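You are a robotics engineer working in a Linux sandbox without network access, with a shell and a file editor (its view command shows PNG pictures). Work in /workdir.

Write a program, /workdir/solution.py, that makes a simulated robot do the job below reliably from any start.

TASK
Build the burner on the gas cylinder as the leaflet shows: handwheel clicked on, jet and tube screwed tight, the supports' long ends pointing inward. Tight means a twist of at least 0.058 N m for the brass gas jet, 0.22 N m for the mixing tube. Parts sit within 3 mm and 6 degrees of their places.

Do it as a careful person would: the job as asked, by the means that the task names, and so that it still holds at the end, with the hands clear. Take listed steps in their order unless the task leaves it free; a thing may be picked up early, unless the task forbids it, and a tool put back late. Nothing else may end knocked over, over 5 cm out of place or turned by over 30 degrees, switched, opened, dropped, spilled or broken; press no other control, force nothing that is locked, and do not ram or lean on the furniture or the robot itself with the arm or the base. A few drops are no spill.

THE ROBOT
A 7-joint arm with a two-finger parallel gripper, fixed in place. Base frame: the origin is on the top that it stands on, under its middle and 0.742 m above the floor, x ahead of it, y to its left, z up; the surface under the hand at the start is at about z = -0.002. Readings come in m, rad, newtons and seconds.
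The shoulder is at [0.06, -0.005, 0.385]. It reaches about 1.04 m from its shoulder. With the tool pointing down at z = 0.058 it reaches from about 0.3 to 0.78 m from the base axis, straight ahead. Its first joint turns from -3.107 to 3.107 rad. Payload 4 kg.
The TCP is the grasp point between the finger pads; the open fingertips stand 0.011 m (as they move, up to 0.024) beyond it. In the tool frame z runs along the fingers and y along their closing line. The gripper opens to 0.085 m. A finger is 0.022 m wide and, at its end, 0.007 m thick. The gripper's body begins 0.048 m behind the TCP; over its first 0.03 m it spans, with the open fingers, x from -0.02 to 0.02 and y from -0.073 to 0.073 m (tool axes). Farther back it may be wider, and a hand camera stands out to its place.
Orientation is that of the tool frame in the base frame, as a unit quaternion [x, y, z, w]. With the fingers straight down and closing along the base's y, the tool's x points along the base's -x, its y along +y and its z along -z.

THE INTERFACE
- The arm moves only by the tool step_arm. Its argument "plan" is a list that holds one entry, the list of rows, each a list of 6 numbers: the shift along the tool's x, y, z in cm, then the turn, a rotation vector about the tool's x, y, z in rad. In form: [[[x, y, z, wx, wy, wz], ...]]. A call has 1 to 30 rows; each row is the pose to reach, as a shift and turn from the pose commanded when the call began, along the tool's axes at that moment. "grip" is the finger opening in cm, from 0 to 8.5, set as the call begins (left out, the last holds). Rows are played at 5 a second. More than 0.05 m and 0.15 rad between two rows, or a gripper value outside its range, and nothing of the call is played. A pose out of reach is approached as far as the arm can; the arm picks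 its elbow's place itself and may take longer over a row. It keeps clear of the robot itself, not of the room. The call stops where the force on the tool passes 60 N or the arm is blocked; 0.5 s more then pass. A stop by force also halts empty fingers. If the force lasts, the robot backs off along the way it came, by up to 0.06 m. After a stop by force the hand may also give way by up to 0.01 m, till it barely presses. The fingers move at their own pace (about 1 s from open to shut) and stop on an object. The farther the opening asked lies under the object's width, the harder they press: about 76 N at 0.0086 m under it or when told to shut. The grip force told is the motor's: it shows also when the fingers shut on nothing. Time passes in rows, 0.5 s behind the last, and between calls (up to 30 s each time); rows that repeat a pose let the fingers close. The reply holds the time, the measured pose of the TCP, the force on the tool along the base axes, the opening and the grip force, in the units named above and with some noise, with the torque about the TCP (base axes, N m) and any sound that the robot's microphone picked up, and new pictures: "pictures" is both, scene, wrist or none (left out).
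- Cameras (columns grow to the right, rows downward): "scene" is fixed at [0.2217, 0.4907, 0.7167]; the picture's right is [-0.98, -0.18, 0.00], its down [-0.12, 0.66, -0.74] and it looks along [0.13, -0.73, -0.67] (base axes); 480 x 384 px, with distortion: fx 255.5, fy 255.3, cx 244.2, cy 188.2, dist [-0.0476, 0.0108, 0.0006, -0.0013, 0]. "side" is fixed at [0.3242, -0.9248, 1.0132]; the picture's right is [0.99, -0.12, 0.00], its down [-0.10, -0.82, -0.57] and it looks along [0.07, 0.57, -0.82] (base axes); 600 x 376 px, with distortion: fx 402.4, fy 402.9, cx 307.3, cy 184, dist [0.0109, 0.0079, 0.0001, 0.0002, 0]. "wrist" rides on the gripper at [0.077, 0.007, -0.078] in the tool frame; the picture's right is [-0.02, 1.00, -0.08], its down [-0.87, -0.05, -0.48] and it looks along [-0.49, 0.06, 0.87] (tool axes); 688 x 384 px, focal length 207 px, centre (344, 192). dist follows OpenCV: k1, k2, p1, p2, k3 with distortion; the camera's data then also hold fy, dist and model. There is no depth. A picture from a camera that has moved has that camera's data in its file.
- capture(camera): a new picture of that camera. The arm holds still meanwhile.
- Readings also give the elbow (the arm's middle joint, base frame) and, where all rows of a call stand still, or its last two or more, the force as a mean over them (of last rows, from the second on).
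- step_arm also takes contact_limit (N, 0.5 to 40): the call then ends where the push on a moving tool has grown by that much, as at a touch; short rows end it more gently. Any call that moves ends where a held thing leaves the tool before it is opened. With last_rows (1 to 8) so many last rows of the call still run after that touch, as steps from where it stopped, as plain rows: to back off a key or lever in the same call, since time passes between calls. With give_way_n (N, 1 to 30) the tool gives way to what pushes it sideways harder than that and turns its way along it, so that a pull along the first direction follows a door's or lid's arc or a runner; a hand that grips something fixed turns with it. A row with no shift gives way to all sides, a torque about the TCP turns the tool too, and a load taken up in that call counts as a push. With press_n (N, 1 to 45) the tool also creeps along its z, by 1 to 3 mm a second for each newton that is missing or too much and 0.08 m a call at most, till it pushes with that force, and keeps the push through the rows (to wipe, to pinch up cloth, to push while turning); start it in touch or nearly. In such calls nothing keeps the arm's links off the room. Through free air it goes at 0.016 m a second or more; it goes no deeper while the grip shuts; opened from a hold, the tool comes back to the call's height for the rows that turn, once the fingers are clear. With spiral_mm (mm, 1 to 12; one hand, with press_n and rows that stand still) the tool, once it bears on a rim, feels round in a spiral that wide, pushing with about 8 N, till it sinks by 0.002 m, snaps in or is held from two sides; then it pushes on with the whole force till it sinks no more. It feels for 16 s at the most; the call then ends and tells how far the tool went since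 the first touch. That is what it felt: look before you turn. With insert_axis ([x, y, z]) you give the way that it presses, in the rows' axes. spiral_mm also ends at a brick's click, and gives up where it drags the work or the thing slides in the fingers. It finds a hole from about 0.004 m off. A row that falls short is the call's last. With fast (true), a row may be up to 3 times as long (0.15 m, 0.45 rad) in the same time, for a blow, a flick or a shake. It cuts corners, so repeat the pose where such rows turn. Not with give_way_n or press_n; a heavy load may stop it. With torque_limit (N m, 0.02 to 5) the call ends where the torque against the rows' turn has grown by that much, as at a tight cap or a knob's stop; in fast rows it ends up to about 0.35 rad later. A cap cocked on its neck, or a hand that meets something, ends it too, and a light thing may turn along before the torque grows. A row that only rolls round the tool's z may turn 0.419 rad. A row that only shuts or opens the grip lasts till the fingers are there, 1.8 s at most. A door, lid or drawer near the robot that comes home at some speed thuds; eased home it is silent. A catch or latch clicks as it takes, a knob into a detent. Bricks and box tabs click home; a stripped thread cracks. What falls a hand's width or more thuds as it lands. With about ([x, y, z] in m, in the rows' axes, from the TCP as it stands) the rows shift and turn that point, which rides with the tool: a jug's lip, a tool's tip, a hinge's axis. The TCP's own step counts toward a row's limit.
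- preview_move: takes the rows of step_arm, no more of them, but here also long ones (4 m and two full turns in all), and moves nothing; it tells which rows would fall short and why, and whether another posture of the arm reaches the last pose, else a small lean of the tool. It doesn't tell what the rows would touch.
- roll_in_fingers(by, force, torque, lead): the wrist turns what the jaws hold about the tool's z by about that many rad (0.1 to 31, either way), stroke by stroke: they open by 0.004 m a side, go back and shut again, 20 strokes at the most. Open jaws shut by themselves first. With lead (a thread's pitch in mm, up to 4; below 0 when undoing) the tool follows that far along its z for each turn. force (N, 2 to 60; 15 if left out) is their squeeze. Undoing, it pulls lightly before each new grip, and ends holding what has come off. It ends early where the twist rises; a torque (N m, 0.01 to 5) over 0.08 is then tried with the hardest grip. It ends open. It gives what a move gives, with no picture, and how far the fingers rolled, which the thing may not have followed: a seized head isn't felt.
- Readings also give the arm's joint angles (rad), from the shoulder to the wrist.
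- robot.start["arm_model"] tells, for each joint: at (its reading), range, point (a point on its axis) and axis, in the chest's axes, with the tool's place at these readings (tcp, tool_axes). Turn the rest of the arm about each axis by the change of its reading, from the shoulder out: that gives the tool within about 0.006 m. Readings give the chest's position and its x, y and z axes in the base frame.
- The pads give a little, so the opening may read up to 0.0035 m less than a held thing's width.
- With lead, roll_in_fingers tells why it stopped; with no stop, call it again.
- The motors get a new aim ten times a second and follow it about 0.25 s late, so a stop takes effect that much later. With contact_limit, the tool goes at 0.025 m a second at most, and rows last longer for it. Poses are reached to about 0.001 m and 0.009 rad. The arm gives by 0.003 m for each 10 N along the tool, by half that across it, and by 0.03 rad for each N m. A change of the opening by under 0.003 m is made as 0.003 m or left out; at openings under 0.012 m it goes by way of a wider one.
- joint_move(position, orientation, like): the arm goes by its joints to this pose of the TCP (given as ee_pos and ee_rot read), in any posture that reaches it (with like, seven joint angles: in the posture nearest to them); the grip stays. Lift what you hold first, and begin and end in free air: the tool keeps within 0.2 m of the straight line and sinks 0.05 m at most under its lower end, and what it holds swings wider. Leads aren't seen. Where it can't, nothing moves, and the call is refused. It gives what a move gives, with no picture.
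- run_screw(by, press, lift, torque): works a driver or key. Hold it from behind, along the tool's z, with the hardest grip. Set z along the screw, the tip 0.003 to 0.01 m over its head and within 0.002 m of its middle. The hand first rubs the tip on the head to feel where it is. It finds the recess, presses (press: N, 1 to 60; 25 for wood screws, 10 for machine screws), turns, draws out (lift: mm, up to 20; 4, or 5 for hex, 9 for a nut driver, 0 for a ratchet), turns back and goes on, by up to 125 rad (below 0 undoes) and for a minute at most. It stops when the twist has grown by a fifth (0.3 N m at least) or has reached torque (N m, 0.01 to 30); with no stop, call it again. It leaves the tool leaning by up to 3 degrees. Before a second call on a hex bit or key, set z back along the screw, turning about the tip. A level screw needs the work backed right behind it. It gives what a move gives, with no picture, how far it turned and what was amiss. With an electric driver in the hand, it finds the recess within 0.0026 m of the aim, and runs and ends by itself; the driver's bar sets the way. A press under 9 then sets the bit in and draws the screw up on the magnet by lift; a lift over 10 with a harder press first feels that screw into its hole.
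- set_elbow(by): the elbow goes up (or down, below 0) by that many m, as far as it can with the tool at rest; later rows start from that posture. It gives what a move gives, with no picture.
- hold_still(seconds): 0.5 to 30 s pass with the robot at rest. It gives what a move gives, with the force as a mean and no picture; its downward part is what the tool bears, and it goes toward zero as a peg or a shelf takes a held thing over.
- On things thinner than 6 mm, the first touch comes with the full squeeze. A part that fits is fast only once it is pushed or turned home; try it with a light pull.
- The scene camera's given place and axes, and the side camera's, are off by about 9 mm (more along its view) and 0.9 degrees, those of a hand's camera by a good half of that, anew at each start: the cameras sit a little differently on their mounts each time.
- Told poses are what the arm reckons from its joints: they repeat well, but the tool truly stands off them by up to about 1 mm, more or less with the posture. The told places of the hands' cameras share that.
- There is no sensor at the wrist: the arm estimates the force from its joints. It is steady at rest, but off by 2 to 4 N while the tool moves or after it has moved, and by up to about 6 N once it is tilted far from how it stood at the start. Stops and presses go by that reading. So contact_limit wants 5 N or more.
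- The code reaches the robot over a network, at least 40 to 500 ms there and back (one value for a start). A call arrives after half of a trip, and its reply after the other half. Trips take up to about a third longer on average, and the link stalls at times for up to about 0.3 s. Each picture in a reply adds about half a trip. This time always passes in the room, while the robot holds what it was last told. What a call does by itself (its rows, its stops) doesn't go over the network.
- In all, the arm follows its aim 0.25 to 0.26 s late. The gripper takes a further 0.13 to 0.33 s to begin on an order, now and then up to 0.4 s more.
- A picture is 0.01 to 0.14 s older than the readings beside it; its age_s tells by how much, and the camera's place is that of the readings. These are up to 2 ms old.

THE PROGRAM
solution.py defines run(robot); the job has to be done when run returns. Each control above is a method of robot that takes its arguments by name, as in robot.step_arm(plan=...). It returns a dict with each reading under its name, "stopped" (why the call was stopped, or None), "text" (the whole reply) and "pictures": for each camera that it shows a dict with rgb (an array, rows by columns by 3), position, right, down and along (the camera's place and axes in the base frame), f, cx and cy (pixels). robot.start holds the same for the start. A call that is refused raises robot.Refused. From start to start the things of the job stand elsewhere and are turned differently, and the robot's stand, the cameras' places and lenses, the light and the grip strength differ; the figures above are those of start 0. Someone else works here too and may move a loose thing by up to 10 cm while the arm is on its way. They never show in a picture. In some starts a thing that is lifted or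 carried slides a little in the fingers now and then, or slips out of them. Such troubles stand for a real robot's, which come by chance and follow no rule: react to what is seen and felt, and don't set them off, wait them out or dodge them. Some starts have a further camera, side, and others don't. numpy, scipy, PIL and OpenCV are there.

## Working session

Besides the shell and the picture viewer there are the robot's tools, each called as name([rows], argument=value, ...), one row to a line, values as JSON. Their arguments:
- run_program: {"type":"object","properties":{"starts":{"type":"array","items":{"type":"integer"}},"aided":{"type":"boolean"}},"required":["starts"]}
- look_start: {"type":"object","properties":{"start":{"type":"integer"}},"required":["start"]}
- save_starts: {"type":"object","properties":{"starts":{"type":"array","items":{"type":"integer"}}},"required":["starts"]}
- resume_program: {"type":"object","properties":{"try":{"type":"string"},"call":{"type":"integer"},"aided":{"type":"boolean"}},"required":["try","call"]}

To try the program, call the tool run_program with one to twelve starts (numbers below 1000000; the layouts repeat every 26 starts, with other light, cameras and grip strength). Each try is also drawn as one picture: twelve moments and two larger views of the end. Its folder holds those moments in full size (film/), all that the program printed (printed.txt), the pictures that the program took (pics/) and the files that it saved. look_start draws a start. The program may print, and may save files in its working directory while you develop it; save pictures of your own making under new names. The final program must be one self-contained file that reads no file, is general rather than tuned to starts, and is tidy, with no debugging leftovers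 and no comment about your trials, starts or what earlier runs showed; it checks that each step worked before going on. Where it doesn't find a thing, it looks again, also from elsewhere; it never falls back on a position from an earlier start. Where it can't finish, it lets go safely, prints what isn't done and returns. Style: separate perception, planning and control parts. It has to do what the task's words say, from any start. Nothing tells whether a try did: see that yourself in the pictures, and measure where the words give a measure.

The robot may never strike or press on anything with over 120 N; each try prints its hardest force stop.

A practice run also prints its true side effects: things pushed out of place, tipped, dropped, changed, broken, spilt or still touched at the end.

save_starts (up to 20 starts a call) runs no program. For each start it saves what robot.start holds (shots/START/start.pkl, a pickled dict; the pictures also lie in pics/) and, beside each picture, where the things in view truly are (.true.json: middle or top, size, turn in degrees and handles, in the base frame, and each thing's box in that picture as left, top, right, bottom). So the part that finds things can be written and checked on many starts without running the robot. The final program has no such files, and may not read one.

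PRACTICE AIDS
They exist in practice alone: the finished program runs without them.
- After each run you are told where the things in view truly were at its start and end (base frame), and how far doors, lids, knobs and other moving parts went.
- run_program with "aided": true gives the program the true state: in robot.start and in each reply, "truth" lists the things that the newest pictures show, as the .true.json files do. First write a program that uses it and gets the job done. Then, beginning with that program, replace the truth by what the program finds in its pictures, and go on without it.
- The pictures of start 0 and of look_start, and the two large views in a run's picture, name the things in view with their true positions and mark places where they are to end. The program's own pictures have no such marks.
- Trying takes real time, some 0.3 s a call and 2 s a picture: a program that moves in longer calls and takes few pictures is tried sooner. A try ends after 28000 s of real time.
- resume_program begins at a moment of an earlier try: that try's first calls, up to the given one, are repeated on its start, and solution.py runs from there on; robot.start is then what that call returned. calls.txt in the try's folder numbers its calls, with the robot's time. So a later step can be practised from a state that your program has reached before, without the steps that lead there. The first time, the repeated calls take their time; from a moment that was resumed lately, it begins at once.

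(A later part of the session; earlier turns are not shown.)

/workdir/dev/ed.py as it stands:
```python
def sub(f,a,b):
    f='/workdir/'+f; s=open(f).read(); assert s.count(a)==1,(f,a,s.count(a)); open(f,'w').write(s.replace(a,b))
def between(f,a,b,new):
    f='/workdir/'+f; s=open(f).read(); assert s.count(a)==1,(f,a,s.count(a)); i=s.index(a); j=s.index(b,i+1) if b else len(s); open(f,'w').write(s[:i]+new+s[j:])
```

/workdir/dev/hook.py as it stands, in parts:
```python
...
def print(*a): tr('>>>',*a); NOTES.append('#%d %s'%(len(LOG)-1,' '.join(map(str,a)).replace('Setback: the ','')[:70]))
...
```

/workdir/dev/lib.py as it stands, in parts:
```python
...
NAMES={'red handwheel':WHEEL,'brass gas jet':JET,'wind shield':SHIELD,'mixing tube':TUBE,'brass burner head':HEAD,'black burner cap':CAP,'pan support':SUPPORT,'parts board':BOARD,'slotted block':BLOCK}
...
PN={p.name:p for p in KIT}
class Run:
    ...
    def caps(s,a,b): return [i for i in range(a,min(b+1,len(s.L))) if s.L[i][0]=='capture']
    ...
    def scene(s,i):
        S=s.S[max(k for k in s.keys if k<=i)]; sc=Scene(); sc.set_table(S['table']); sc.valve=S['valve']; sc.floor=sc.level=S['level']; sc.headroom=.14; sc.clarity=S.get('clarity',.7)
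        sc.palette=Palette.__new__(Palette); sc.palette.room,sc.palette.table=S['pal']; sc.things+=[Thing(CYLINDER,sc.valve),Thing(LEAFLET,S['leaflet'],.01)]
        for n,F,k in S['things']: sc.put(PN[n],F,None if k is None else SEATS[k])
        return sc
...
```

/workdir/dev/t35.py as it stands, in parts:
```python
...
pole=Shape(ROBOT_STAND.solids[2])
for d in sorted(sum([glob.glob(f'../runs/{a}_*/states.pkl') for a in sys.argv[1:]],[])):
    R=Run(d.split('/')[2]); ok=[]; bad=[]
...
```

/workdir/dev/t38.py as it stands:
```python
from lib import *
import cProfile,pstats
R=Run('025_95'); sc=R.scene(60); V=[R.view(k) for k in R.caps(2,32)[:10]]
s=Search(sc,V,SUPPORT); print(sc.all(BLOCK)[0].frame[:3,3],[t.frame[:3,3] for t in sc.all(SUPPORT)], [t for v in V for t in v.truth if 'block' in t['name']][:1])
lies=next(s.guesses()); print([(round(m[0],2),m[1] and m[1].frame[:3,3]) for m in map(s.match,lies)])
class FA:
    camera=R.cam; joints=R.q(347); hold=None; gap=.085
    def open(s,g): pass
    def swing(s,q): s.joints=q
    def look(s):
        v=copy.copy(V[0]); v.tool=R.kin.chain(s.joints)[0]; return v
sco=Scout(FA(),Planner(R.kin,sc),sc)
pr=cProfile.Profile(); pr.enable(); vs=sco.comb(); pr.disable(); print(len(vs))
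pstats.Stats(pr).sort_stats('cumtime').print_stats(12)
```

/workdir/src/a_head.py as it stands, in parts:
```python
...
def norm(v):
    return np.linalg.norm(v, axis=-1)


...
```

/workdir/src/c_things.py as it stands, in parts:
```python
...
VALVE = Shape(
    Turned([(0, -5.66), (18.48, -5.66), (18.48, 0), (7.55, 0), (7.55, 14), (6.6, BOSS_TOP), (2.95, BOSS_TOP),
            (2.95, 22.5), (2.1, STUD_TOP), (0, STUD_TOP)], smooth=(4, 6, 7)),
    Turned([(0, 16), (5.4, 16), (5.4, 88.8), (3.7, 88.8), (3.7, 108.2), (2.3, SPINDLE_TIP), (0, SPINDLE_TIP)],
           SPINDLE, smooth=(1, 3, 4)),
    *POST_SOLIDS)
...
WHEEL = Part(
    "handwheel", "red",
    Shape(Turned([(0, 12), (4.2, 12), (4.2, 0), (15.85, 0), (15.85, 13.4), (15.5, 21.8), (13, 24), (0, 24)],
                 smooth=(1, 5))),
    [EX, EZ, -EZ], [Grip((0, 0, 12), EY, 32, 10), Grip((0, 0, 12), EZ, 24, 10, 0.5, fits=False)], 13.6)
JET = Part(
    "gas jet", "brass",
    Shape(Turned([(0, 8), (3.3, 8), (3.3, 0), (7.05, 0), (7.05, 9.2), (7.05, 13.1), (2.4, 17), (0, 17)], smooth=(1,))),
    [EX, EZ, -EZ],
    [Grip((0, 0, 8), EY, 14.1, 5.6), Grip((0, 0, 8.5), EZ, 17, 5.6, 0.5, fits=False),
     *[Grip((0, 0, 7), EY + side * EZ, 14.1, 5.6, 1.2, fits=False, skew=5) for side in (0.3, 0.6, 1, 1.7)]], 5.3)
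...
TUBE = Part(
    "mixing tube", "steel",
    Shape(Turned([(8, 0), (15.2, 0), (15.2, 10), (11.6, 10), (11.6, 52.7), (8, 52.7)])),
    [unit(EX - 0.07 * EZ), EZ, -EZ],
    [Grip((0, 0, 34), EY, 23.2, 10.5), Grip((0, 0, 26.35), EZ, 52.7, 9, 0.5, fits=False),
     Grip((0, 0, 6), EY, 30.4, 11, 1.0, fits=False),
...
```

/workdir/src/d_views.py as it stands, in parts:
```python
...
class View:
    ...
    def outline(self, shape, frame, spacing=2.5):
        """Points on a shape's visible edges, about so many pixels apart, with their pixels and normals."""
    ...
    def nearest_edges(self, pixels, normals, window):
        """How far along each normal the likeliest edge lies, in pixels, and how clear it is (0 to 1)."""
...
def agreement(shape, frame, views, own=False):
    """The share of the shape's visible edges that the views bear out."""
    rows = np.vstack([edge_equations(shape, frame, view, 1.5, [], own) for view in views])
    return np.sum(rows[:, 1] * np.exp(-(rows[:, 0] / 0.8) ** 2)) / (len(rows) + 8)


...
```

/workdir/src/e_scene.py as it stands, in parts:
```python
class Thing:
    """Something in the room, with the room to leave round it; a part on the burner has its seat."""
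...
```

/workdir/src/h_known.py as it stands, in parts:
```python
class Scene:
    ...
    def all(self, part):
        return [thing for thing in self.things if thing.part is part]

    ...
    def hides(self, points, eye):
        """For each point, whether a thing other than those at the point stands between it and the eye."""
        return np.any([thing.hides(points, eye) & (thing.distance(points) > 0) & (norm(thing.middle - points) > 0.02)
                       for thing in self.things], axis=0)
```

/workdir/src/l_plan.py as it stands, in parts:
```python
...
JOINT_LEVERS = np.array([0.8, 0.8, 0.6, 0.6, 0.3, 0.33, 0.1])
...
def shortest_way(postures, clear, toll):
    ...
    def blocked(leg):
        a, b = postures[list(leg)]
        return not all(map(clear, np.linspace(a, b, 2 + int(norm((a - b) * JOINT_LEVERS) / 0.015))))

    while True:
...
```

```bash
cd /workdir/dev && python - <<'EOF'
from ed import *
sub('src/l_plan.py','''        return not all(map(clear, np.linspace(a, b, 2 + int(norm((a - b) * JOINT_LEVERS) / 0.015))))
''','''        count = 2 + int(norm((a - b) * JOINT_LEVERS) / 0.015)
        scattered = np.argsort((np.arange(count) - count // 2) * 0.618 % 1)
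        return not all(map(clear, np.linspace(a, b, count)[scattered]))
''')
EOF
python t38.py | cut -c1-130 | grep -v "^$" | sed -n '3,12p'
cat > t39.py <<'EOF'
from lib import *
import collections
st=collections.defaultdict(list)
for d in sorted(sum([glob.glob(f'../runs/{a}_*/states.pkl') for a in sys.argv[1:]],[])):
    R=Run(d.split('/')[2])
    for k in sorted(k[1] for k in R.S if not isinstance(k,int) and k[0]=='seat'):
        name,h,r=R.S[('seat',k)]; p=PN[name]
        if r is None or p not in (JET,WHEEL,TUBE): continue
        sc=R.scene(k); vs=[R.view(i) for i in R.caps(0,k)[-2:]]; th=Thing(p.shape,r)
        true=any(NAMES.get(t['name']) is p and norm(t['centre']-th.middle)<.01 for v in vs for t in v.truth)
        sc_=[]
        for view in vs:
            points, pixels, normals = view.outline(VALVE, sc.valve,1.5)
            b=th.hides(points,view.eye); m,s=view.nearest_edges(pixels[b],normals[b],1.5); sc_+=list(s*np.exp(-(m/.8)**2))
        st[name,true].append('%.2f/%.2f'%(agreement(p.shape,r,vs),np.mean(sc_)))
for k,v in st.items(): print(k,' '.join(v).replace('0.','.'))
EOF
python t39.py 023 025
```

```text
13
         44135605 function calls (44131399 primitive calls) in 58.835 seconds
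   Ordered by: cumulative time
   List reduced from 292 to 12 due to restriction <12>
   ncalls  tottime  percall  cumtime  percall filename:lineno(function)
        1    0.000    0.000   58.835   58.835 /workdir/src/p_job.py:61(comb)
       14    0.002    0.000   58.748    4.196 /workdir/src/p_job.py:26(view_of)
       29    0.000    0.000   39.488    1.362 /workdir/src/p_job.py:19(travel)
       29    0.002    0.000   39.488    1.362 /workdir/src/l_plan.py:146(route)
       63    0.166    0.003   38.770    0.615 /workdir/src/l_plan.py:50(shortest_way)
('handwheel', True) .69/.08 .58/.05 .66/.07 .70/.08 .69/.19 .72/.27 .62/.15 .68/.13 .60/.12 .58/.07 .66/.15 .67/.19 .56/.08 .66/.18 .63/.23 .66/.08 .59/.06 .70/.14 .69/.09 .63/.15
('gas jet', True) .63/.32 .52/.27 .63/.43 .63/.31 .65/.36 .67/.32 .60/.24 .60/.27 .70/.34 .54/.39 .45/.36 .71/.32 .61/.26 .63/.32 .63/.31 .63/.34 .59/.30 .51/.27 .68/.36 .65/.33
('mixing tube', True) .64/.24 .53/.23 .61/.27 .62/.34 .59/.30 .67/.30 .66/.33 .67/.28 .65/.29 .69/.28 .57/.24 .53/.19 .65/.35 .61/.33 .55/.23 .62/.29 .61/.27 .66/.20 .60/.19 .64/.30 .68/.28
('gas jet', False) .42/.68 .61/.72 .51/.72 .42/.80 .61/.67
```

```bash
cd /workdir; wc -l src/*.py; cat src/a_head.py src/b_solids.py src/c_things.py
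```

```text
  142 src/a_head.py
  169 src/b_solids.py
  190 src/c_things.py
  273 src/d_views.py
  169 src/e_scene.py
   47 src/h_known.py
  215 src/i_find.py
   76 src/k_kin.py
  286 src/l_plan.py
  189 src/m_arm.py
  277 src/p_job.py
 2033 total
"""Builds the picnic burner on its gas cylinder.

The file has five parts: geometry (small helpers and the shapes of the things), perception
(finding and measuring things with the wrist camera), planning (postures, clearances, grasps),
control (moving the arm) and the job itself. Lengths are in metres and angles in radians;
poses are 4 x 4 matrices in the base frame unless their name says otherwise.
"""
import collections
import contextlib
import copy
import functools
import itertools

import cv2
import numpy as np
from scipy import ndimage
from scipy.linalg import expm
from scipy.sparse.csgraph import dijkstra
from scipy.spatial.transform import Rotation

# ======================================================================================
# Geometry
# ======================================================================================

MM = 0.001
DEG = np.pi / 180
EX, EY, EZ = np.eye(3)


def first(row):
    return row[0]


def norm(v):
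    return np.linalg.norm(v, axis=-1)


def unit(v):
    v = np.asarray(v, float)
    return v / np.maximum(norm(v), 1e-12)[..., None]


def wrap(angle):
    return (angle + np.pi) % (2 * np.pi) - np.pi


def ramp(value, zero, one):
    return np.clip((value - zero) / (one - zero), 0, 1)


def heading(angle):
    """The level unit vector at this angle from the x axis."""
    return np.array([np.cos(angle), np.sin(angle), 0.0])


def azimuth(v):
    return np.arctan2(v[1], v[0])


def angle_between(a, b):
    return np.arccos(np.clip(unit(a) @ unit(b), -1, 1))


def rotation(vector):
    return cv2.Rodrigues(np.asarray(vector, float))[0]


def rotation_vector(matrix):
    return Rotation.from_matrix(matrix).as_rotvec()


def pose(position=(0, 0, 0), axes=None):
    result = np.eye(4)
    result[:3, 3] = position
    if axes is not None:
        result[:3, :3] = axes
    return result


def axes_from(z, x_hint):
    """Right-handed axes with the given z, and x as near to the hint as can be."""
    z = unit(z)
    y = unit(np.cross(z, x_hint))
    return np.column_stack([np.cross(y, z), y, z])


def inverse(frame):
    return np.linalg.inv(frame)


def sized(frame, scale):
    """The frame with its axes stretched: the frame of a thing carries the thing's size."""
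    return frame @ np.diag([scale, scale, scale, 1.0])


def size_of(frame):
    return norm(frame[:3, 0])


def rigid(frame):
    return sized(frame, 1 / size_of(frame))


def apply(frame, points):
    return np.asarray(points, float) @ frame[:3, :3].T + frame[:3, 3]


def shifted(frame, offset):
    return pose(frame[:3, 3] + offset, frame[:3, :3])


def turned(frame, vector, about=None):
    """The frame turned by a rotation vector about a point (its own origin if left out)."""
    about = frame[:3, 3] if about is None else about
    turn = rotation(vector)
    return pose(about + turn @ (frame[:3, 3] - about), turn @ frame[:3, :3])


def difference(start, end):
    """The shift and the rotation vector that lead from one pose to another."""
    return end[:3, 3] - start[:3, 3], rotation_vector(rigid(end)[:3, :3] @ rigid(start)[:3, :3].T)


def straight_path(start, end, step, turn_step):
    """Evenly spaced poses after start, up to and including end."""
    shift, turn = difference(start, end)
    count = int(np.ceil(max(norm(shift) / step, norm(turn) / turn_step, 1)))
    return [shifted(turned(start, turn * k / count), shift * k / count) for k in range(1, count + 1)]


def around(count):
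    """So many angles, evenly spread over a full turn."""
    return np.arange(count) * 2 * np.pi / count


def lattice(*spans):
    """All offsets on a grid; each span is a direction, how far to go both ways, and the step."""
    offsets = np.zeros((1, 3))
    for direction, reach, step in spans:
        row = np.outer(np.arange(-round(reach / step), round(reach / step) + 1) * step, direction)
        offsets = (offsets[:, None] + row).reshape(-1, 3)
    return offsets


SKIN = 0.2 * MM  # solids are this much smaller for sight tests, so that they don't hide their own edges


def inset(polygon, by):
    """A counter-clockwise polygon with its sides moved inward."""
    sides = unit(np.roll(polygon, -1, axis=0) - polygon)
    inward = np.column_stack([-sides[:, 1], sides[:, 0]])
    before = np.roll(inward, 1, axis=0)
    return polygon + by * (inward + before) / (1 + np.sum(inward * before, axis=1))[:, None]


def polygon_distance(points, polygon):
    """How far points in a plane lie outside a polygon (below 0 inside)."""
    sides = np.roll(polygon, -1, axis=0) - polygon
    x, y = points[..., :1] - polygon[:, 0], points[..., 1:] - polygon[:, 1]
    share = np.clip((x * sides[:, 0] + y * sides[:, 1]) / np.sum(sides ** 2, axis=1), 0, 1)
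    gap = np.hypot(x - share * sides[:, 0], y - share * sides[:, 1]).min(axis=-1)
    crossed = ((y >= 0) != (y >= sides[:, 1])) & ((x * sides[:, 1] < y * sides[:, 0]) == (sides[:, 1] > 0))
    return np.where(crossed.sum(axis=-1) % 2, -gap, gap)


def line_samples(start, end, spacing):
    """Points along a line, short of its ends, with the line's direction."""
    count = max(1, int(round(norm(end - start) / spacing)))
    share = (np.arange(count) + 1) / (count + 1)
    return start + share[:, None] * (end - start), np.tile(unit(end - start), (count, 1))


class Turned:
    """A solid of revolution about z. The profile is (radius, height) in mm, counter-clockwise."""

    def __init__(self, profile, place=None, smooth=()):
        self.profile = np.array(profile, float) * MM
        self.place = np.eye(4) if place is None else place
        self.smooth = smooth
        self.core = inset(self.profile, SKIN)
        self.core[self.profile[:, 0] == 0, 0] = 0
        self.corners = np.array([r * heading(angle) + z * EZ for r, z in self.profile for angle in around(16)])

    def distance(self, points):
        return polygon_distance(np.stack([norm(points[..., :2]) + 1e-9, points[..., 2]], axis=-1), self.profile)

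    def edges(self, eye, spacing):
        """The rims, and the lines along which the walls turn away from the eye."""
        for k, (radius, height) in enumerate(self.profile):
            if radius > 0 and k not in self.smooth:
                angles = np.linspace(0, 2 * np.pi, max(8, int(2 * np.pi * radius / spacing)), endpoint=False)
                cos, sin = np.cos(angles), np.sin(angles)
                yield (np.column_stack([radius * cos, radius * sin, height + 0 * cos]),
                       np.column_stack([-sin, cos, 0 * cos]))
        for (r0, z0), (r1, z1) in zip(self.profile, np.roll(self.profile, -1, axis=0)):
            if z1 - z0 < SKIN:
                continue
            cosine = (r0 + (r1 - r0) / (z1 - z0) * (eye[2] - z0)) / max(norm(eye[:2]), 1e-9)
            for side in (1, -1) if abs(cosine) < 1 else ():
                outward = heading(azimuth(eye) + side * np.arccos(cosine))
                yield line_samples(r0 * outward + z0 * EZ, r1 * outward + z1 * EZ, spacing)

    def hides(self, points, eye):
        """Which of the lines from the points to the eye pass through the solid."""
        (r0, z0), (dr, dz) = self.core.T, (np.roll(self.core, -1, axis=0) - self.core).T
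        start, way = points[:, None, :], (eye - points)[:, None, :]
        level, slope = dz * r0 + dr * (start[..., 2] - z0), dr * way[..., 2]
        a = dz ** 2 * np.sum(way[..., :2] ** 2, -1) - slope ** 2
        b = dz ** 2 * np.sum(start[..., :2] * way[..., :2], -1) - level * slope
        c = dz ** 2 * np.sum(start[..., :2] ** 2, -1) - level ** 2
        root = np.sqrt(np.maximum(b * b - a * c, 0))
        hidden = np.zeros(len(points), bool)
        for side in (1, -1):
            share = (side * root - b) / np.where(np.abs(a) < 1e-30, 1e-30, a)
            hit = start + share[..., None] * way
            r, z = norm(hit[..., :2]) - r0, hit[..., 2] - z0
            along = (r * dr + z * dz) / (dr ** 2 + dz ** 2)
            on_wall = (np.abs(r * dz - z * dr) < 1e-6 * np.hypot(dr, dz)) & (along >= 0) & (along <= 1)
            hidden |= np.any(on_wall & (share > 0) & (share < 1), axis=1)
        return hidden


class Prism:
    """A convex outline in x and y (mm, counter-clockwise), drawn out between two heights."""

    def __init__(self, outline, bottom, top, place=None, plain=()):
        self.outline = np.array(outline, float) * MM
        self.heights = bottom * MM, top * MM
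        self.place = np.eye(4) if place is None else place
        self.plain = plain
        sides = unit(np.roll(self.outline, -1, axis=0) - self.outline)
        self.normals = np.vstack([np.column_stack([sides[:, 1], -sides[:, 0], 0 * sides[:, 0]]), EZ, -EZ])
        self.offsets = np.r_[np.sum(self.normals[:-2, :2] * self.outline, axis=1), top * MM, -bottom * MM]
        self.corners = np.array([(x, y, z) for x, y in self.outline for z in self.heights])

    def distance(self, points):
        aside = polygon_distance(points[..., :2], self.outline)
        beyond = np.maximum(self.heights[0] - points[..., 2], points[..., 2] - self.heights[1])
        return np.where((aside > 0) & (beyond > 0), np.hypot(aside, beyond), np.maximum(aside, beyond))

    def edges(self, eye, spacing):
        for k, (a, b) in enumerate(zip(self.outline, np.roll(self.outline, -1, axis=0))):
            yield line_samples(np.r_[a, self.heights[0]], np.r_[a, self.heights[1]], spacing)
            for height in () if k in self.plain else self.heights:
                yield line_samples(np.r_[a, height], np.r_[b, height], spacing)

    def hides(self, points, eye):
        room = self.offsets - SKIN - points @ self.normals.T
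        rate = (eye - points) @ self.normals.T
        share = room / np.where(np.abs(rate) < 1e-12, 1e-12, rate)
        return np.where(rate < 0, share, 0).max(axis=1) < np.where(rate >= 0, share, 1).min(axis=1)


class Mouth:
    """The outline (mm) of an opening in a level face."""

    def __init__(self, outline, height, place=None):
        self.corners = np.array([(x, y, height) for x, y in outline]) * MM
        self.place = np.eye(4) if place is None else place

    def distance(self, points):
        return np.full(points.shape[:-1], np.inf)

    def edges(self, eye, spacing):
        return [line_samples(a, b, spacing) for a, b in zip(self.corners, np.roll(self.corners, -1, axis=0))]

    def hides(self, points, eye):
        return np.zeros(len(points), bool)


class Shape:
    """A rigid thing made of solids, which knows the edges that it shows to an eye."""

    def __init__(self, *solids):
        self.solids = solids
        self.hulls = [apply(solid.place, solid.corners) for solid in solids]
        self.corners = np.vstack(self.hulls)
        self.middle = (self.corners.min(axis=0) + self.corners.max(axis=0)) / 2
        self.reach = norm(self.corners - self.middle).max()

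    def distance(self, points):
        return np.min([solid.distance(apply(inverse(solid.place), points)) for solid in self.solids], axis=0)

    def filling(self):
        """About a hundred points spread through the shape."""
        points = self.middle + lattice(*[(axis, self.reach, self.reach / 16) for axis in rotation((0.3, 0.2, 0.1))])
        points = points[self.distance(points) < 0]
        return points[np.linspace(0, len(points) - 1, 100).astype(int)]

    def hides(self, points, eye):
        hidden = np.zeros(len(points), bool)
        for solid in self.solids:
            local = inverse(solid.place)
            hidden |= solid.hides(apply(local, points), apply(local, eye))
        return hidden

    def edges(self, eye, spacing):
        """Points on the visible edges, and the edges' directions there."""
        points, directions = [], []
        for solid in self.solids:
            for p, d in solid.edges(apply(inverse(solid.place), eye), spacing):
                points.append(apply(solid.place, p))
                directions.append(d @ solid.place[:3, :3].T)
        points, directions = np.vstack(points), np.vstack(directions)
        shown = ~self.hides(points, eye)
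        return points[shown], directions[shown]


def rectangle(x0, x1, y0, y1):
    return [(x0, y0), (x1, y0), (x1, y1), (x0, y1)]


# The kit's measures at its nominal size; the actual size is measured on the cylinder.
# The valve's frame sits on top of its flange, with x along the spindle.
FLANGE_HEIGHT = 184.0
BOSS_TOP = 15.3
STUD_TOP = 23.5
SPINDLE_LEVEL = -21.0
SPINDLE_TIP = 109.8
POST_RADIUS = 85.0
POST_TOP = 9.7
POST_ANGLES = (60 * DEG, 180 * DEG, -60 * DEG)
BOARD_TOP = 11.5
BLOCK_TOP = 13.4
SPINDLE = pose(SPINDLE_LEVEL * MM * EZ, axes_from(EX, EZ))
POSTS = [pose(POST_RADIUS * MM * heading(angle), rotation(angle * EZ)) for angle in POST_ANGLES]
UPRIGHT_SHEET = pose(axes=axes_from(-EY, EX))

POST_SOLIDS = [solid for post in POSTS for solid in (
    Prism(rectangle(-10, 10, -6.15, 6.15), -45, POST_TOP, post),
    Mouth(rectangle(-8, 8, -4.18, 4.18), POST_TOP, post))]
VALVE = Shape(
    Turned([(0, -5.66), (18.48, -5.66), (18.48, 0), (7.55, 0), (7.55, 14), (6.6, BOSS_TOP), (2.95, BOSS_TOP),
            (2.95, 22.5), (2.1, STUD_TOP), (0, STUD_TOP)], smooth=(4, 6, 7)),
    Turned([(0, 16), (5.4, 16), (5.4, 88.8), (3.7, 88.8), (3.7, 108.2), (2.3, SPINDLE_TIP), (0, SPINDLE_TIP)],
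           SPINDLE, smooth=(1, 3, 4)),
    *POST_SOLIDS)
RING = Shape(Turned([(84, -50), (91, -50), (91, -47), (84, -47)]), VALVE.solids[0])
CYLINDER = Shape(
    Turned([(0, -184), (83, -184), (83, -166), (92, -148), (96, -128), (96, -90), (92, -50), (84, -48), (15, -36),
            (15, -6), (0, -6)]),
    *[Prism([(84, -184), (101, -184), (101, -178), (84, -170)], -8, 8, turned(UPRIGHT_SHEET, (angle + 45 * DEG) * EZ))
      for angle in around(4)],
    *VALVE.solids)
SLOTS = [pose(np.array([6.9, y, 0]) * MM) for y in (0, -58.1, 58.1)]
LEAFLET = Shape(Prism([(-96, 0), (96, 0), (57, 267)], -213, 213, pose(axes=axes_from(EX, EY)), plain=(1,)))
ROBOT_STAND = Shape(
    Prism(rectangle(-90, 122, -130, 217), 68, 102),
    Turned([(0, -10), (118, -10), (118, 15), (70, 15), (70, 102), (0, 102)]),
    Turned([(0, 102), (50, 102), (50, 430), (0, 430)], pose(60 * MM * EX)),
    Turned([(0, 102), (26, 102), (26, 810), (100, 810), (100, 1200), (0, 1200)], pose((-56 * MM, 170 * MM, 0))))


class Grip:
    """A way to pinch a part: at a point (mm), along a closing line, over a width (mm).

    reach is how far the fingertips go below that point (mm); fits says whether the part can be put on like this.
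    A skew pinch spans more than the width (mm) until it has turned the part into line.
    """

    def __init__(self, point, line, width, reach, cost=0.0, fits=True, skew=0):
        self.point, self.line, self.cost, self.fits = np.array(point) * MM, unit(line), cost, fits
        self.width, self.reach, self.skew = width * MM, reach * MM, skew * MM


class Part:
    """A loose part. Its frame sits in the middle of the end that goes on first, with z toward the other end.

    rests lists which of its directions point up when it lies; stroke is how far it slides onto its place (mm).
    """

    def __init__(self, name, colour, shape, rests, grips=(), stroke=0, round_=True):
        self.name, self.colour, self.shape, self.rests, self.grips = name, colour, shape, rests, grips
        self.stroke, self.round = stroke * MM, round_

    def spins(self, frame):
        """The frames in which the part looks the same."""
        return [frame @ pose(axes=rotation(angle * EZ)) for angle in around(24 if self.round else 1)]

    def lying(self, up, spot, scale, turns):
        """The frames of the part at rest on a spot with the given direction up, turned in so many ways."""
        axes = axes_from(up, EX if abs(up[2]) == 1 else EZ).T * scale
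        foot = np.r_[(axes @ self.shape.middle)[:2], (self.shape.corners @ axes[2]).min()]
        return [pose(spot, rotation(angle * EZ)) @ pose(-foot, axes)
                for angle in around(1 if self.round and abs(up[2]) == 1 else turns)]


WHEEL = Part(
    "handwheel", "red",
    Shape(Turned([(0, 12), (4.2, 12), (4.2, 0), (15.85, 0), (15.85, 13.4), (15.5, 21.8), (13, 24), (0, 24)],
                 smooth=(1, 5))),
    [EX, EZ, -EZ], [Grip((0, 0, 12), EY, 32, 10), Grip((0, 0, 12), EZ, 24, 10, 0.5, fits=False)], 13.6)
JET = Part(
    "gas jet", "brass",
    Shape(Turned([(0, 8), (3.3, 8), (3.3, 0), (7.05, 0), (7.05, 9.2), (7.05, 13.1), (2.4, 17), (0, 17)], smooth=(1,))),
    [EX, EZ, -EZ],
    [Grip((0, 0, 8), EY, 14.1, 5.6), Grip((0, 0, 8.5), EZ, 17, 5.6, 0.5, fits=False),
     *[Grip((0, 0, 7), EY + side * EZ, 14.1, 5.6, 1.2, fits=False, skew=5) for side in (0.3, 0.6, 1, 1.7)]], 5.3)
SHIELD = Part(
    "wind shield", "steel",
    Shape(Turned([(8.2, 0), (22, 0), (62.8, 11.8), (62.8, 25.4), (59.6, 25.4), (59.6, 14.5), (23.2, 3.2), (8.2, 3.2)])),
    [EZ, unit(EX + 0.25 * EZ), -EZ],
    [Grip((60.8, 0, 21.2), EX, 4, 5), Grip((35.5, 0, 7.5), (54.6, 0, 13), 56.5, 3.5, fits=False)], 32.3)
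TUBE = Part(
    "mixing tube", "steel",
    Shape(Turned([(8, 0), (15.2, 0), (15.2, 10), (11.6, 10), (11.6, 52.7), (8, 52.7)])),
    [unit(EX - 0.07 * EZ), EZ, -EZ],
    [Grip((0, 0, 34), EY, 23.2, 10.5), Grip((0, 0, 26.35), EZ, 52.7, 9, 0.5, fits=False),
     Grip((0, 0, 6), EY, 30.4, 11, 1.0, fits=False),
     *[Grip((0, 0, 31), EY + side * EZ, 23.2, 10, 1.5, fits=False, skew=14) for side in (0.25, 0.5)]], 22.9)
HEAD = Part(
    "burner head", "brass",
    Shape(Turned([(12.2, 0), (17, 0), (17, 12), (28, 13.6), (28, 27.3), (21.45, 27.3), (21.45, 21.4), (6.3, 21.4),
                  (6.3, 15), (12.2, 15)])),
    [EZ, EX, -EZ], [Grip((0, 0, 20.5), EY, 56, 9), Grip((0, 0, 19), EY, 56, 6.5, 0.5)], 13.8)
CAP = Part(
    "burner cap", "black",
    Shape(Turned([(0, 0), (20.5, 0), (20.5, 6), (27.8, 6), (27.8, 14.3), (0, 16.4)])),
    [EZ, EX, -EZ], [Grip((0, 0, 10.2), EY, 55.6, 3.2), Grip((0, 0, 9.5), EY, 55.6, 5.5, 0.5, fits=False)], 5.7)
SUPPORT = Part(
    "pan support", "black",
    Shape(Prism(rectangle(-6.35, 6.35, 0, 93.2), -2.95, 2.95, UPRIGHT_SHEET, plain=(2,)),
          Prism([(-50.2, 106), (-50.2, 101.3), (-33.5, 93.2), (11.8, 93.2), (21.2, 98.8), (21.2, 106)],
                -2.95, 2.95, UPRIGHT_SHEET)),
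    [EY, -EY, unit((101.3, 0, 43.85)), unit((-98.8, 0, 14.85))],
    [Grip((0, 0, 97), EY, 5.9, 14), Grip((0, 0, 68), EX, 12.7, 14, 0.5), Grip((0, 0, 64), EX, 12.7, 2.2, 1.5),
     Grip((-14.5, 0, 103.5), EX, 71.4, 7, 3.0)], 24.4, round_=False)
BOARD = Part(
    "parts board", "wood",
    Shape(Prism(rectangle(-72.6, 72.6, -31.1, 31.1), 0, BOARD_TOP),
          Turned([(0, BOARD_TOP), (7, BOARD_TOP), (7, 25), (0, 25)]),
          Turned([(0, BOARD_TOP), (2.7, BOARD_TOP), (2.7, 18), (0, 18)], pose(-46 * MM * EX))),
    [EZ], round_=False)
BLOCK = Part(
    "slotted block", "wood",
    Shape(Prism(rectangle(-50.4, 50.4, -81.6, 81.6), 0, BLOCK_TOP),
          *[Prism(rectangle(-14.6, 14.6, -10.6, 10.6), BLOCK_TOP, 38.5, slot) for slot in SLOTS]),
    [EZ], round_=False)
TRAY_TOPS = {BOARD: BOARD_TOP * MM, BLOCK: BLOCK_TOP * MM}
KIT = (SHIELD, BLOCK, SUPPORT, SUPPORT, SUPPORT, BOARD, WHEEL, CAP, HEAD, TUBE, JET)  # the plainest to see come first

Thread = collections.namedtuple("Thread", "pitch travel squeeze torque")


class Seat:
    """A part's place on the burner, in the valve's frame; a threaded part is let go at the start of its thread.

    A part that stops less than the slack (mm) short of there has found its way in.
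    """

    def __init__(self, part, frame, slack, thread=None, clicks=False):
        self.part, self.frame, self.slack, self.thread, self.clicks = part, frame, slack * MM, thread, clicks
        self.start = frame @ pose((thread.travel if thread else 0) * EZ)


SEATS = (  # in the leaflet's order
    Seat(WHEEL, SPINDLE @ pose(96.7 * MM * EZ), 8, clicks=True),
    Seat(JET, pose(BOSS_TOP * MM * EZ), 2.5, Thread(pitch=1.0 * MM, travel=2.9 * MM, squeeze=15, torque=0.2)),
    Seat(SHIELD, pose(), 7),
    Seat(TUBE, pose(3.2 * MM * EZ), 3.5, Thread(pitch=1.5 * MM, travel=6.2 * MM, squeeze=32, torque=0.5)),
    Seat(HEAD, pose(42.1 * MM * EZ), 4),
    Seat(CAP, pose(63.7 * MM * EZ), 2.8),
    *[Seat(SUPPORT, post @ pose(-14.6 * MM * EZ), 13) for post in POSTS])


def fingertip(gap):
    """How far the fingertips stand beyond the TCP at this opening."""
    return np.sqrt(0.05715 ** 2 - (gap / 2 - 0.0045) ** 2) - 0.0328


def pads(gap):
    """The two finger pads, in the tool frame."""
    inner, tip = gap / 2 / MM - 0.2, fingertip(gap) / MM
    return Shape(Prism(rectangle(-10.2, 11, inner, inner + 7), tip - 37, tip),
                 Prism(rectangle(-10.2, 11, -inner - 7, -inner), tip - 37, tip))


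def corners(low, high):
    return np.array(list(itertools.product(*zip(low, high))), float)


def finger_hulls(gap):
    """Corner points of convex bodies that cover the fingers and the palm, in the tool frame."""
    inner, tip = gap / 2 / MM, fingertip(gap) / MM
    hulls = [corners((-11, inner, tip - 42), (11, inner + 7, tip)),
             corners((-8, inner, tip - 45), (8, inner + 15, tip - 3)),
             np.vstack([corners((-18, inner, tip - 50), (18, inner + 16, tip - 38)),
                        corners((-20, 4, -75), (20, 22, -65))]),
             np.vstack([corners((-14, inner + 5, tip - 55), (14, inner + 33, tip - 42)),
                        corners((-14, 20, -80), (14, 58 + 0.3 * inner, tip - 78))])]
    palm = np.vstack([corners((-20, -20, -60), (20, 20, -48)), corners((-32, -38, -78), (32, 38, -68))])
    return [hull * MM * (1, side, 1) for hull in hulls for side in (1, -1)] + [palm * MM]


WRIST_HULLS = [hull * MM for hull in (
    corners((-16, -18, -33), (16, 18, 0)) @ rotation(25 * DEG * EY) + (79, 0, -79),  # the camera
    corners((-53, -16, -120), (-28, 16, -79)),
    corners((-18, -64, -98), (18, 64, -78)),
    corners((30, -46, -165), (78, 46, -135)),
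    *[corners((-41, -12, -160), (41, 12, -98)) @ rotation(angle * EZ) for angle in around(12)[:6]])]
```

```bash
cd /workdir; cat src/p_job.py
```

```text
# ======================================================================================
# The job
# ======================================================================================

ATTEMPTS = 8
EASILY_KNOCKED = (CAP, SUPPORT)  # these are checked once more at the end
TROUBLES = (Setback, ValueError, IndexError, cv2.error)  # a fit that breaks down counts as a setback, too


class Scout:
    """Takes the camera round the table and keeps the scene up to date."""

    def __init__(self, arm, planner, scene):
        self.arm, self.planner, self.scene = arm, planner, scene
        self.rounds = 0

    def travel(self, goal, gap=None):
        """Goes to a posture by a clear route, with the fingers at this opening if one is given."""
        if gap:
            self.arm.open(gap)
        for joints in self.planner.route(self.arm.joints, goal, self.arm.gap, self.arm.hold):
            self.arm.swing(joints)

    def view_of(self, point, distance, slant, earlier=(), apart=0.0):
        """A list with one new view of the point, from farther off if need be, or none if the arm can't get one."""
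        for extra in (0, 0.06, 0.14):
            lookouts = self.planner.lookouts(self.arm.joints, self.arm.camera, point, distance + extra, slant, earlier, apart)
            for joints in lookouts[:3]:
                with contextlib.suppress(Setback):
                    self.travel(joints)
                    self.arm.open(WIDE_OPEN)
                    return [self.arm.look()]
        return []

    def views_of(self, point, distance, slant, count, apart):
        views = []
        for _ in range(count):
            views += self.view_of(point, distance, slant, views, apart)
        return views or [self.arm.look()]

    def panorama(self):
        """Four views from where the hand is, a quarter turn apart."""
        self.arm.open(WIDE_OPEN)
        quarter = np.copysign(90 * DEG, self.arm.joints[6])
        views = [self.arm.look()]
        for _ in range(3):
            self.arm.roll(float(quarter))
            views.append(self.arm.look())
        return views

    def overview(self, middle):
        """Views of the table from high up, all round a point, and each time from other places."""
        self.rounds += 1
        phase = azimuth(middle) + (5 + 25 * self.rounds) * DEG
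        spots = [np.r_[middle[:2], self.scene.level] + 0.3 * heading(phase + angle) for angle in around(6)]
        views = [view for spot in spots for view in self.view_of(spot, 0.48, 18 * DEG)]
        return views or [self.arm.look()]

    def comb(self):
        """Views that between them show all of the table within reach, also behind the tall things."""
        self.rounds += 1
        scene, views = self.scene, []
        spots = np.r_[scene.valve[:2, 3], scene.level + 0.01] + lattice(*[(way, 1.0, 0.07) for way in (EX, EY)])
        spots = spots[(scene.distance(spots) > 0.015) & (norm(spots) < REACH - 0.15)]
        spots = spots[np.argsort(norm(spots - scene.valve[:3, 3] - 0.3 * heading(2.4 * self.rounds)))]
        while len(spots) and len(views) < 14:
            done = norm(spots - spots[0]) < 0.12
            for view in self.view_of(spots[0], 0.44, 15 * DEG):
                views.append(view)
                done |= view.shows(view.project(spots)) & (norm(spots - view.eye) < 0.58) & ~scene.hides(spots, view.eye)
            spots = spots[~done]
        return views or [self.arm.look()]

    def sight_valve(self, views):
        """The valve's frame, or None; the views from round it that bear it out are added to the others."""
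        rough = find_cylinder(views, self.scene.palette, self.scene.table)
        if rough is None:
            return None
        views += self.overview(rough[:3, 3])
        return measure_valve(self.arm.camera, views, rough)

    def survey(self):
        """Finds the table, the cylinder, the leaflet and the kit, and measures the camera's mount on the way."""
        scene, camera = self.scene, self.arm.camera
        views = self.panorama()
        calibrate_on_pads(camera, views[:2])
        scene.palette = Palette(views)
        scene.set_table(find_table(views, scene.palette))
        valve = self.seek("cylinder", views, self.arm.pose, lambda: self.sight_valve(views))
        cylinder = Thing(CYLINDER, valve)
        scene.things.append(cylinder)
        leaflet = self.seek("leaflet", views, valve, lambda: find_leaflet(views, scene.palette, scene.table, scene.things))
        scene.things.append(Thing(LEAFLET, leaflet, margin=0.01))
        scene.floor = 0.15
        close = self.views_of(valve[:3, 3], 0.2, 40 * DEG, 5, 35 * DEG)
        cylinder.frame = scene.valve = calibrate(camera, views + close, valve)
        scene.clarity = agreement(VALVE, scene.valve, close)
        scene.level = apply(scene.valve, -FLANGE_HEIGHT * MM * EZ)[2]
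        take_stock(scene, views)
        if len(scene.loose()) < len(KIT):
            take_stock(scene, views + self.comb())
        scene.floor, scene.headroom = scene.level, 0.14

    def seek(self, name, views, middle, find):
        """What the finder gives; as long as that is nothing, views from round the middle are added."""
        for _ in range(3):
            found = find()
            if found is not None:
                return found
            views += self.overview(middle[:3, 3])
        raise Setback(f"the {name} wasn't found")

    def locate(self, part):
        """The loose parts of this kind that lie together, measured from close by."""
        for _ in range(4):
            known = [thing for thing in self.scene.loose() if thing.part is part]
            if not known:
                take_stock(self.scene, self.comb())
                continue
            spot = known[0].middle
            views = self.views_of(spot, 0.15 + 1.2 * part.shape.reach, 28 * DEG, 2, 30 * DEG)
            found = look_again(self.scene, views, known[0])
            if found and norm(found.middle - spot) < 0.07:
                return [thing for thing in self.scene.loose() if thing.part is part and norm(thing.middle - spot) < 0.07]
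        raise Setback(f"the {part.name} wasn't found")

    def inspect(self, seat):
        """The part that is on or over the seat, or None."""
        part, home = seat.part, self.scene.valve @ seat.frame
        views = self.views_of(apply(home, part.shape.middle), 0.15 + 1.2 * part.shape.reach, 45 * DEG, 2, 40 * DEG)
        frame = frame_on_burner(part, home, views, self.scene)
        self.scene.forget([thing for thing in self.scene.things if thing.seat is seat])
        return None if frame is None else self.scene.put(part, frame, seat)


def sits_at(thing, frame, rise=0.0):
    """Whether the thing is in this frame, or up to so much short of it."""
    x, y, z = apply(inverse(frame), thing.middle) - thing.shape.middle
    axes = (2,) if thing.part.round else (0, 2)
    return (np.hypot(x, y) < 2.8 * MM and -2.5 * MM < z < rise + 2 * MM
            and all(angle_between(thing.frame[:3, k], frame[:3, k]) < 6 * DEG for k in axes))


class Builder:
    """Puts the parts on the burner one by one, and checks each before it goes on."""

    def __init__(self, robot):
        kinematics = Kinematics(robot.start)
        self.scene = Scene()
        self.planner = Planner(kinematics, self.scene)
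        self.arm = Arm(robot, kinematics)
        self.scout = Scout(self.arm, self.planner, self.scene)
        self.rest_posture = self.arm.joints
        self.approached = set()  # the seats to which a part has been brought
        self.done = set()

    def pick(self, thing, transfer):
        self.scout.travel(transfer.pick.free, opening_for(transfer.hold))
        frame = final_sighting(thing.part, transfer.pick.frame, self.arm.look())
        if frame is None:
            raise Setback(f"the {thing.part.name} isn't where it was")
        self.arm.grasp(transfer.hold, frame, transfer.pick.way)
        self.scene.forget([thing])

    def lay_down(self, berth):
        self.scout.travel(berth.loaded)
        self.scene.put(self.arm.hold.part, berth.frame)
        self.approached &= self.done
        self.arm.lay(berth.frame)

    def fetch(self, seat, misplaced):
        """Takes the seat's part in a hold fit for putting it on, laying it anew if need be; gives the berth."""
        for _ in range(4):
            things = [misplaced] if misplaced else self.scout.locate(seat.part)
            direct = [(transfer.cost, thing, transfer) for thing in things
                      if (transfer := self.planner.fitting(thing, seat))]
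            if direct:
                _, thing, transfer = min(direct, key=first)
                self.pick(thing, transfer)
                return transfer.place
            transfer = self.planner.detour(things[0], seat)
            if transfer is None:
                break
            self.pick(things[0], transfer)
            self.lay_down(transfer.place)
            misplaced = None
        raise Setback(f"no hold was found on the {seat.part.name}")

    def put_on(self, seat, berth):
        self.scout.travel(berth.loaded)
        self.approached.add(seat)
        hold = self.arm.hold
        for _ in range(2):
            self.arm.hold = hold._replace(frame=frame_in_hand(hold.part, hold.frame, self.arm.look()))
            if self.arm.insert(berth.frame, seat):
                self.scene.put(seat.part, berth.frame, seat)
                return self.arm.let_go()
            self.arm.move(shifted(berth.frame @ inverse(self.arm.hold.frame), berth.way), speed=0.04)
        raise Setback(f"the {seat.part.name} didn't go home")

    def tighten(self, seat):
        thing = self.scene.put(seat.part, self.scene.valve @ seat.start, seat)
        hold, berth = self.planner.screwing(thing)
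        self.scout.travel(berth.free, opening_for(hold))
        self.arm.screw(hold, berth.frame, seat.thread)

    def install(self, seat):
        """One attempt at a step of the leaflet; after a setback at the seat, it first looks at what the seat holds."""
        home = self.scene.valve @ seat.frame
        thing = self.scout.inspect(seat) if seat in self.approached else None
        if seat.clicks or not (thing and sits_at(thing, home, seat.thread.travel if seat.thread else 0)):
            self.put_on(seat, self.fetch(seat, thing))
        if seat.thread:
            self.tighten(seat)
        if not self.in_place(seat):
            raise Setback(f"the {seat.part.name} doesn't sit in its place")

    def in_place(self, seat):
        thing = self.scout.inspect(seat)
        return thing and sits_at(thing, self.scene.valve @ seat.frame)

    def empty_hand(self):
        """Lays down what the hand holds: on a free spot if it can, or else straight below."""
        for berth in self.planner.resting_places(self.arm.hold, self.arm.pose):
            with contextlib.suppress(Setback):
                self.lay_down(berth)
            if not self.arm.hold:
                return
        frame = self.arm.pose @ self.arm.hold.frame
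        self.arm.lay(shifted(frame, (self.scene.level - frame[2, 3]) * EZ))

    def recover(self):
        """Gets the hand empty and free."""
        with contextlib.suppress(*TROUBLES):
            self.arm.rest(1.5)
            if self.arm.hold:
                self.empty_hand()
        with contextlib.suppress(*TROUBLES):
            if self.planner.room(self.arm.joints, self.arm.gap).min() < 0.01:
                self.arm.back_away()

    def do_step(self, seat):
        self.done.discard(seat)
        for attempt in range(ATTEMPTS):
            self.planner.variety = 0.5 * attempt
            try:
                self.install(seat)
                return self.done.add(seat)
            except TROUBLES as trouble:
                print(f"Setback: {trouble}.")
                self.recover()
        raise Setback(f"the {seat.part.name} couldn't be put on")

    def build(self):
        self.scout.survey()
        for seat in SEATS:
            self.do_step(seat)
        for seat in SEATS:
            if seat.part in EASILY_KNOCKED and not self.in_place(seat):
                self.do_step(seat)

    def withdraw(self):
        with contextlib.suppress(*TROUBLES):
            self.scout.travel(self.rest_posture)


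def run(robot):
    builder = Builder(robot)
    try:
        builder.build()
        print("The burner is built.")
    except TROUBLES as trouble:
        missing = [seat.part.name for seat in SEATS if seat not in builder.done]
        print(f"Stopped: {trouble}. Not done: {', '.join(missing) or 'the last check'}.")
    builder.withdraw()
```

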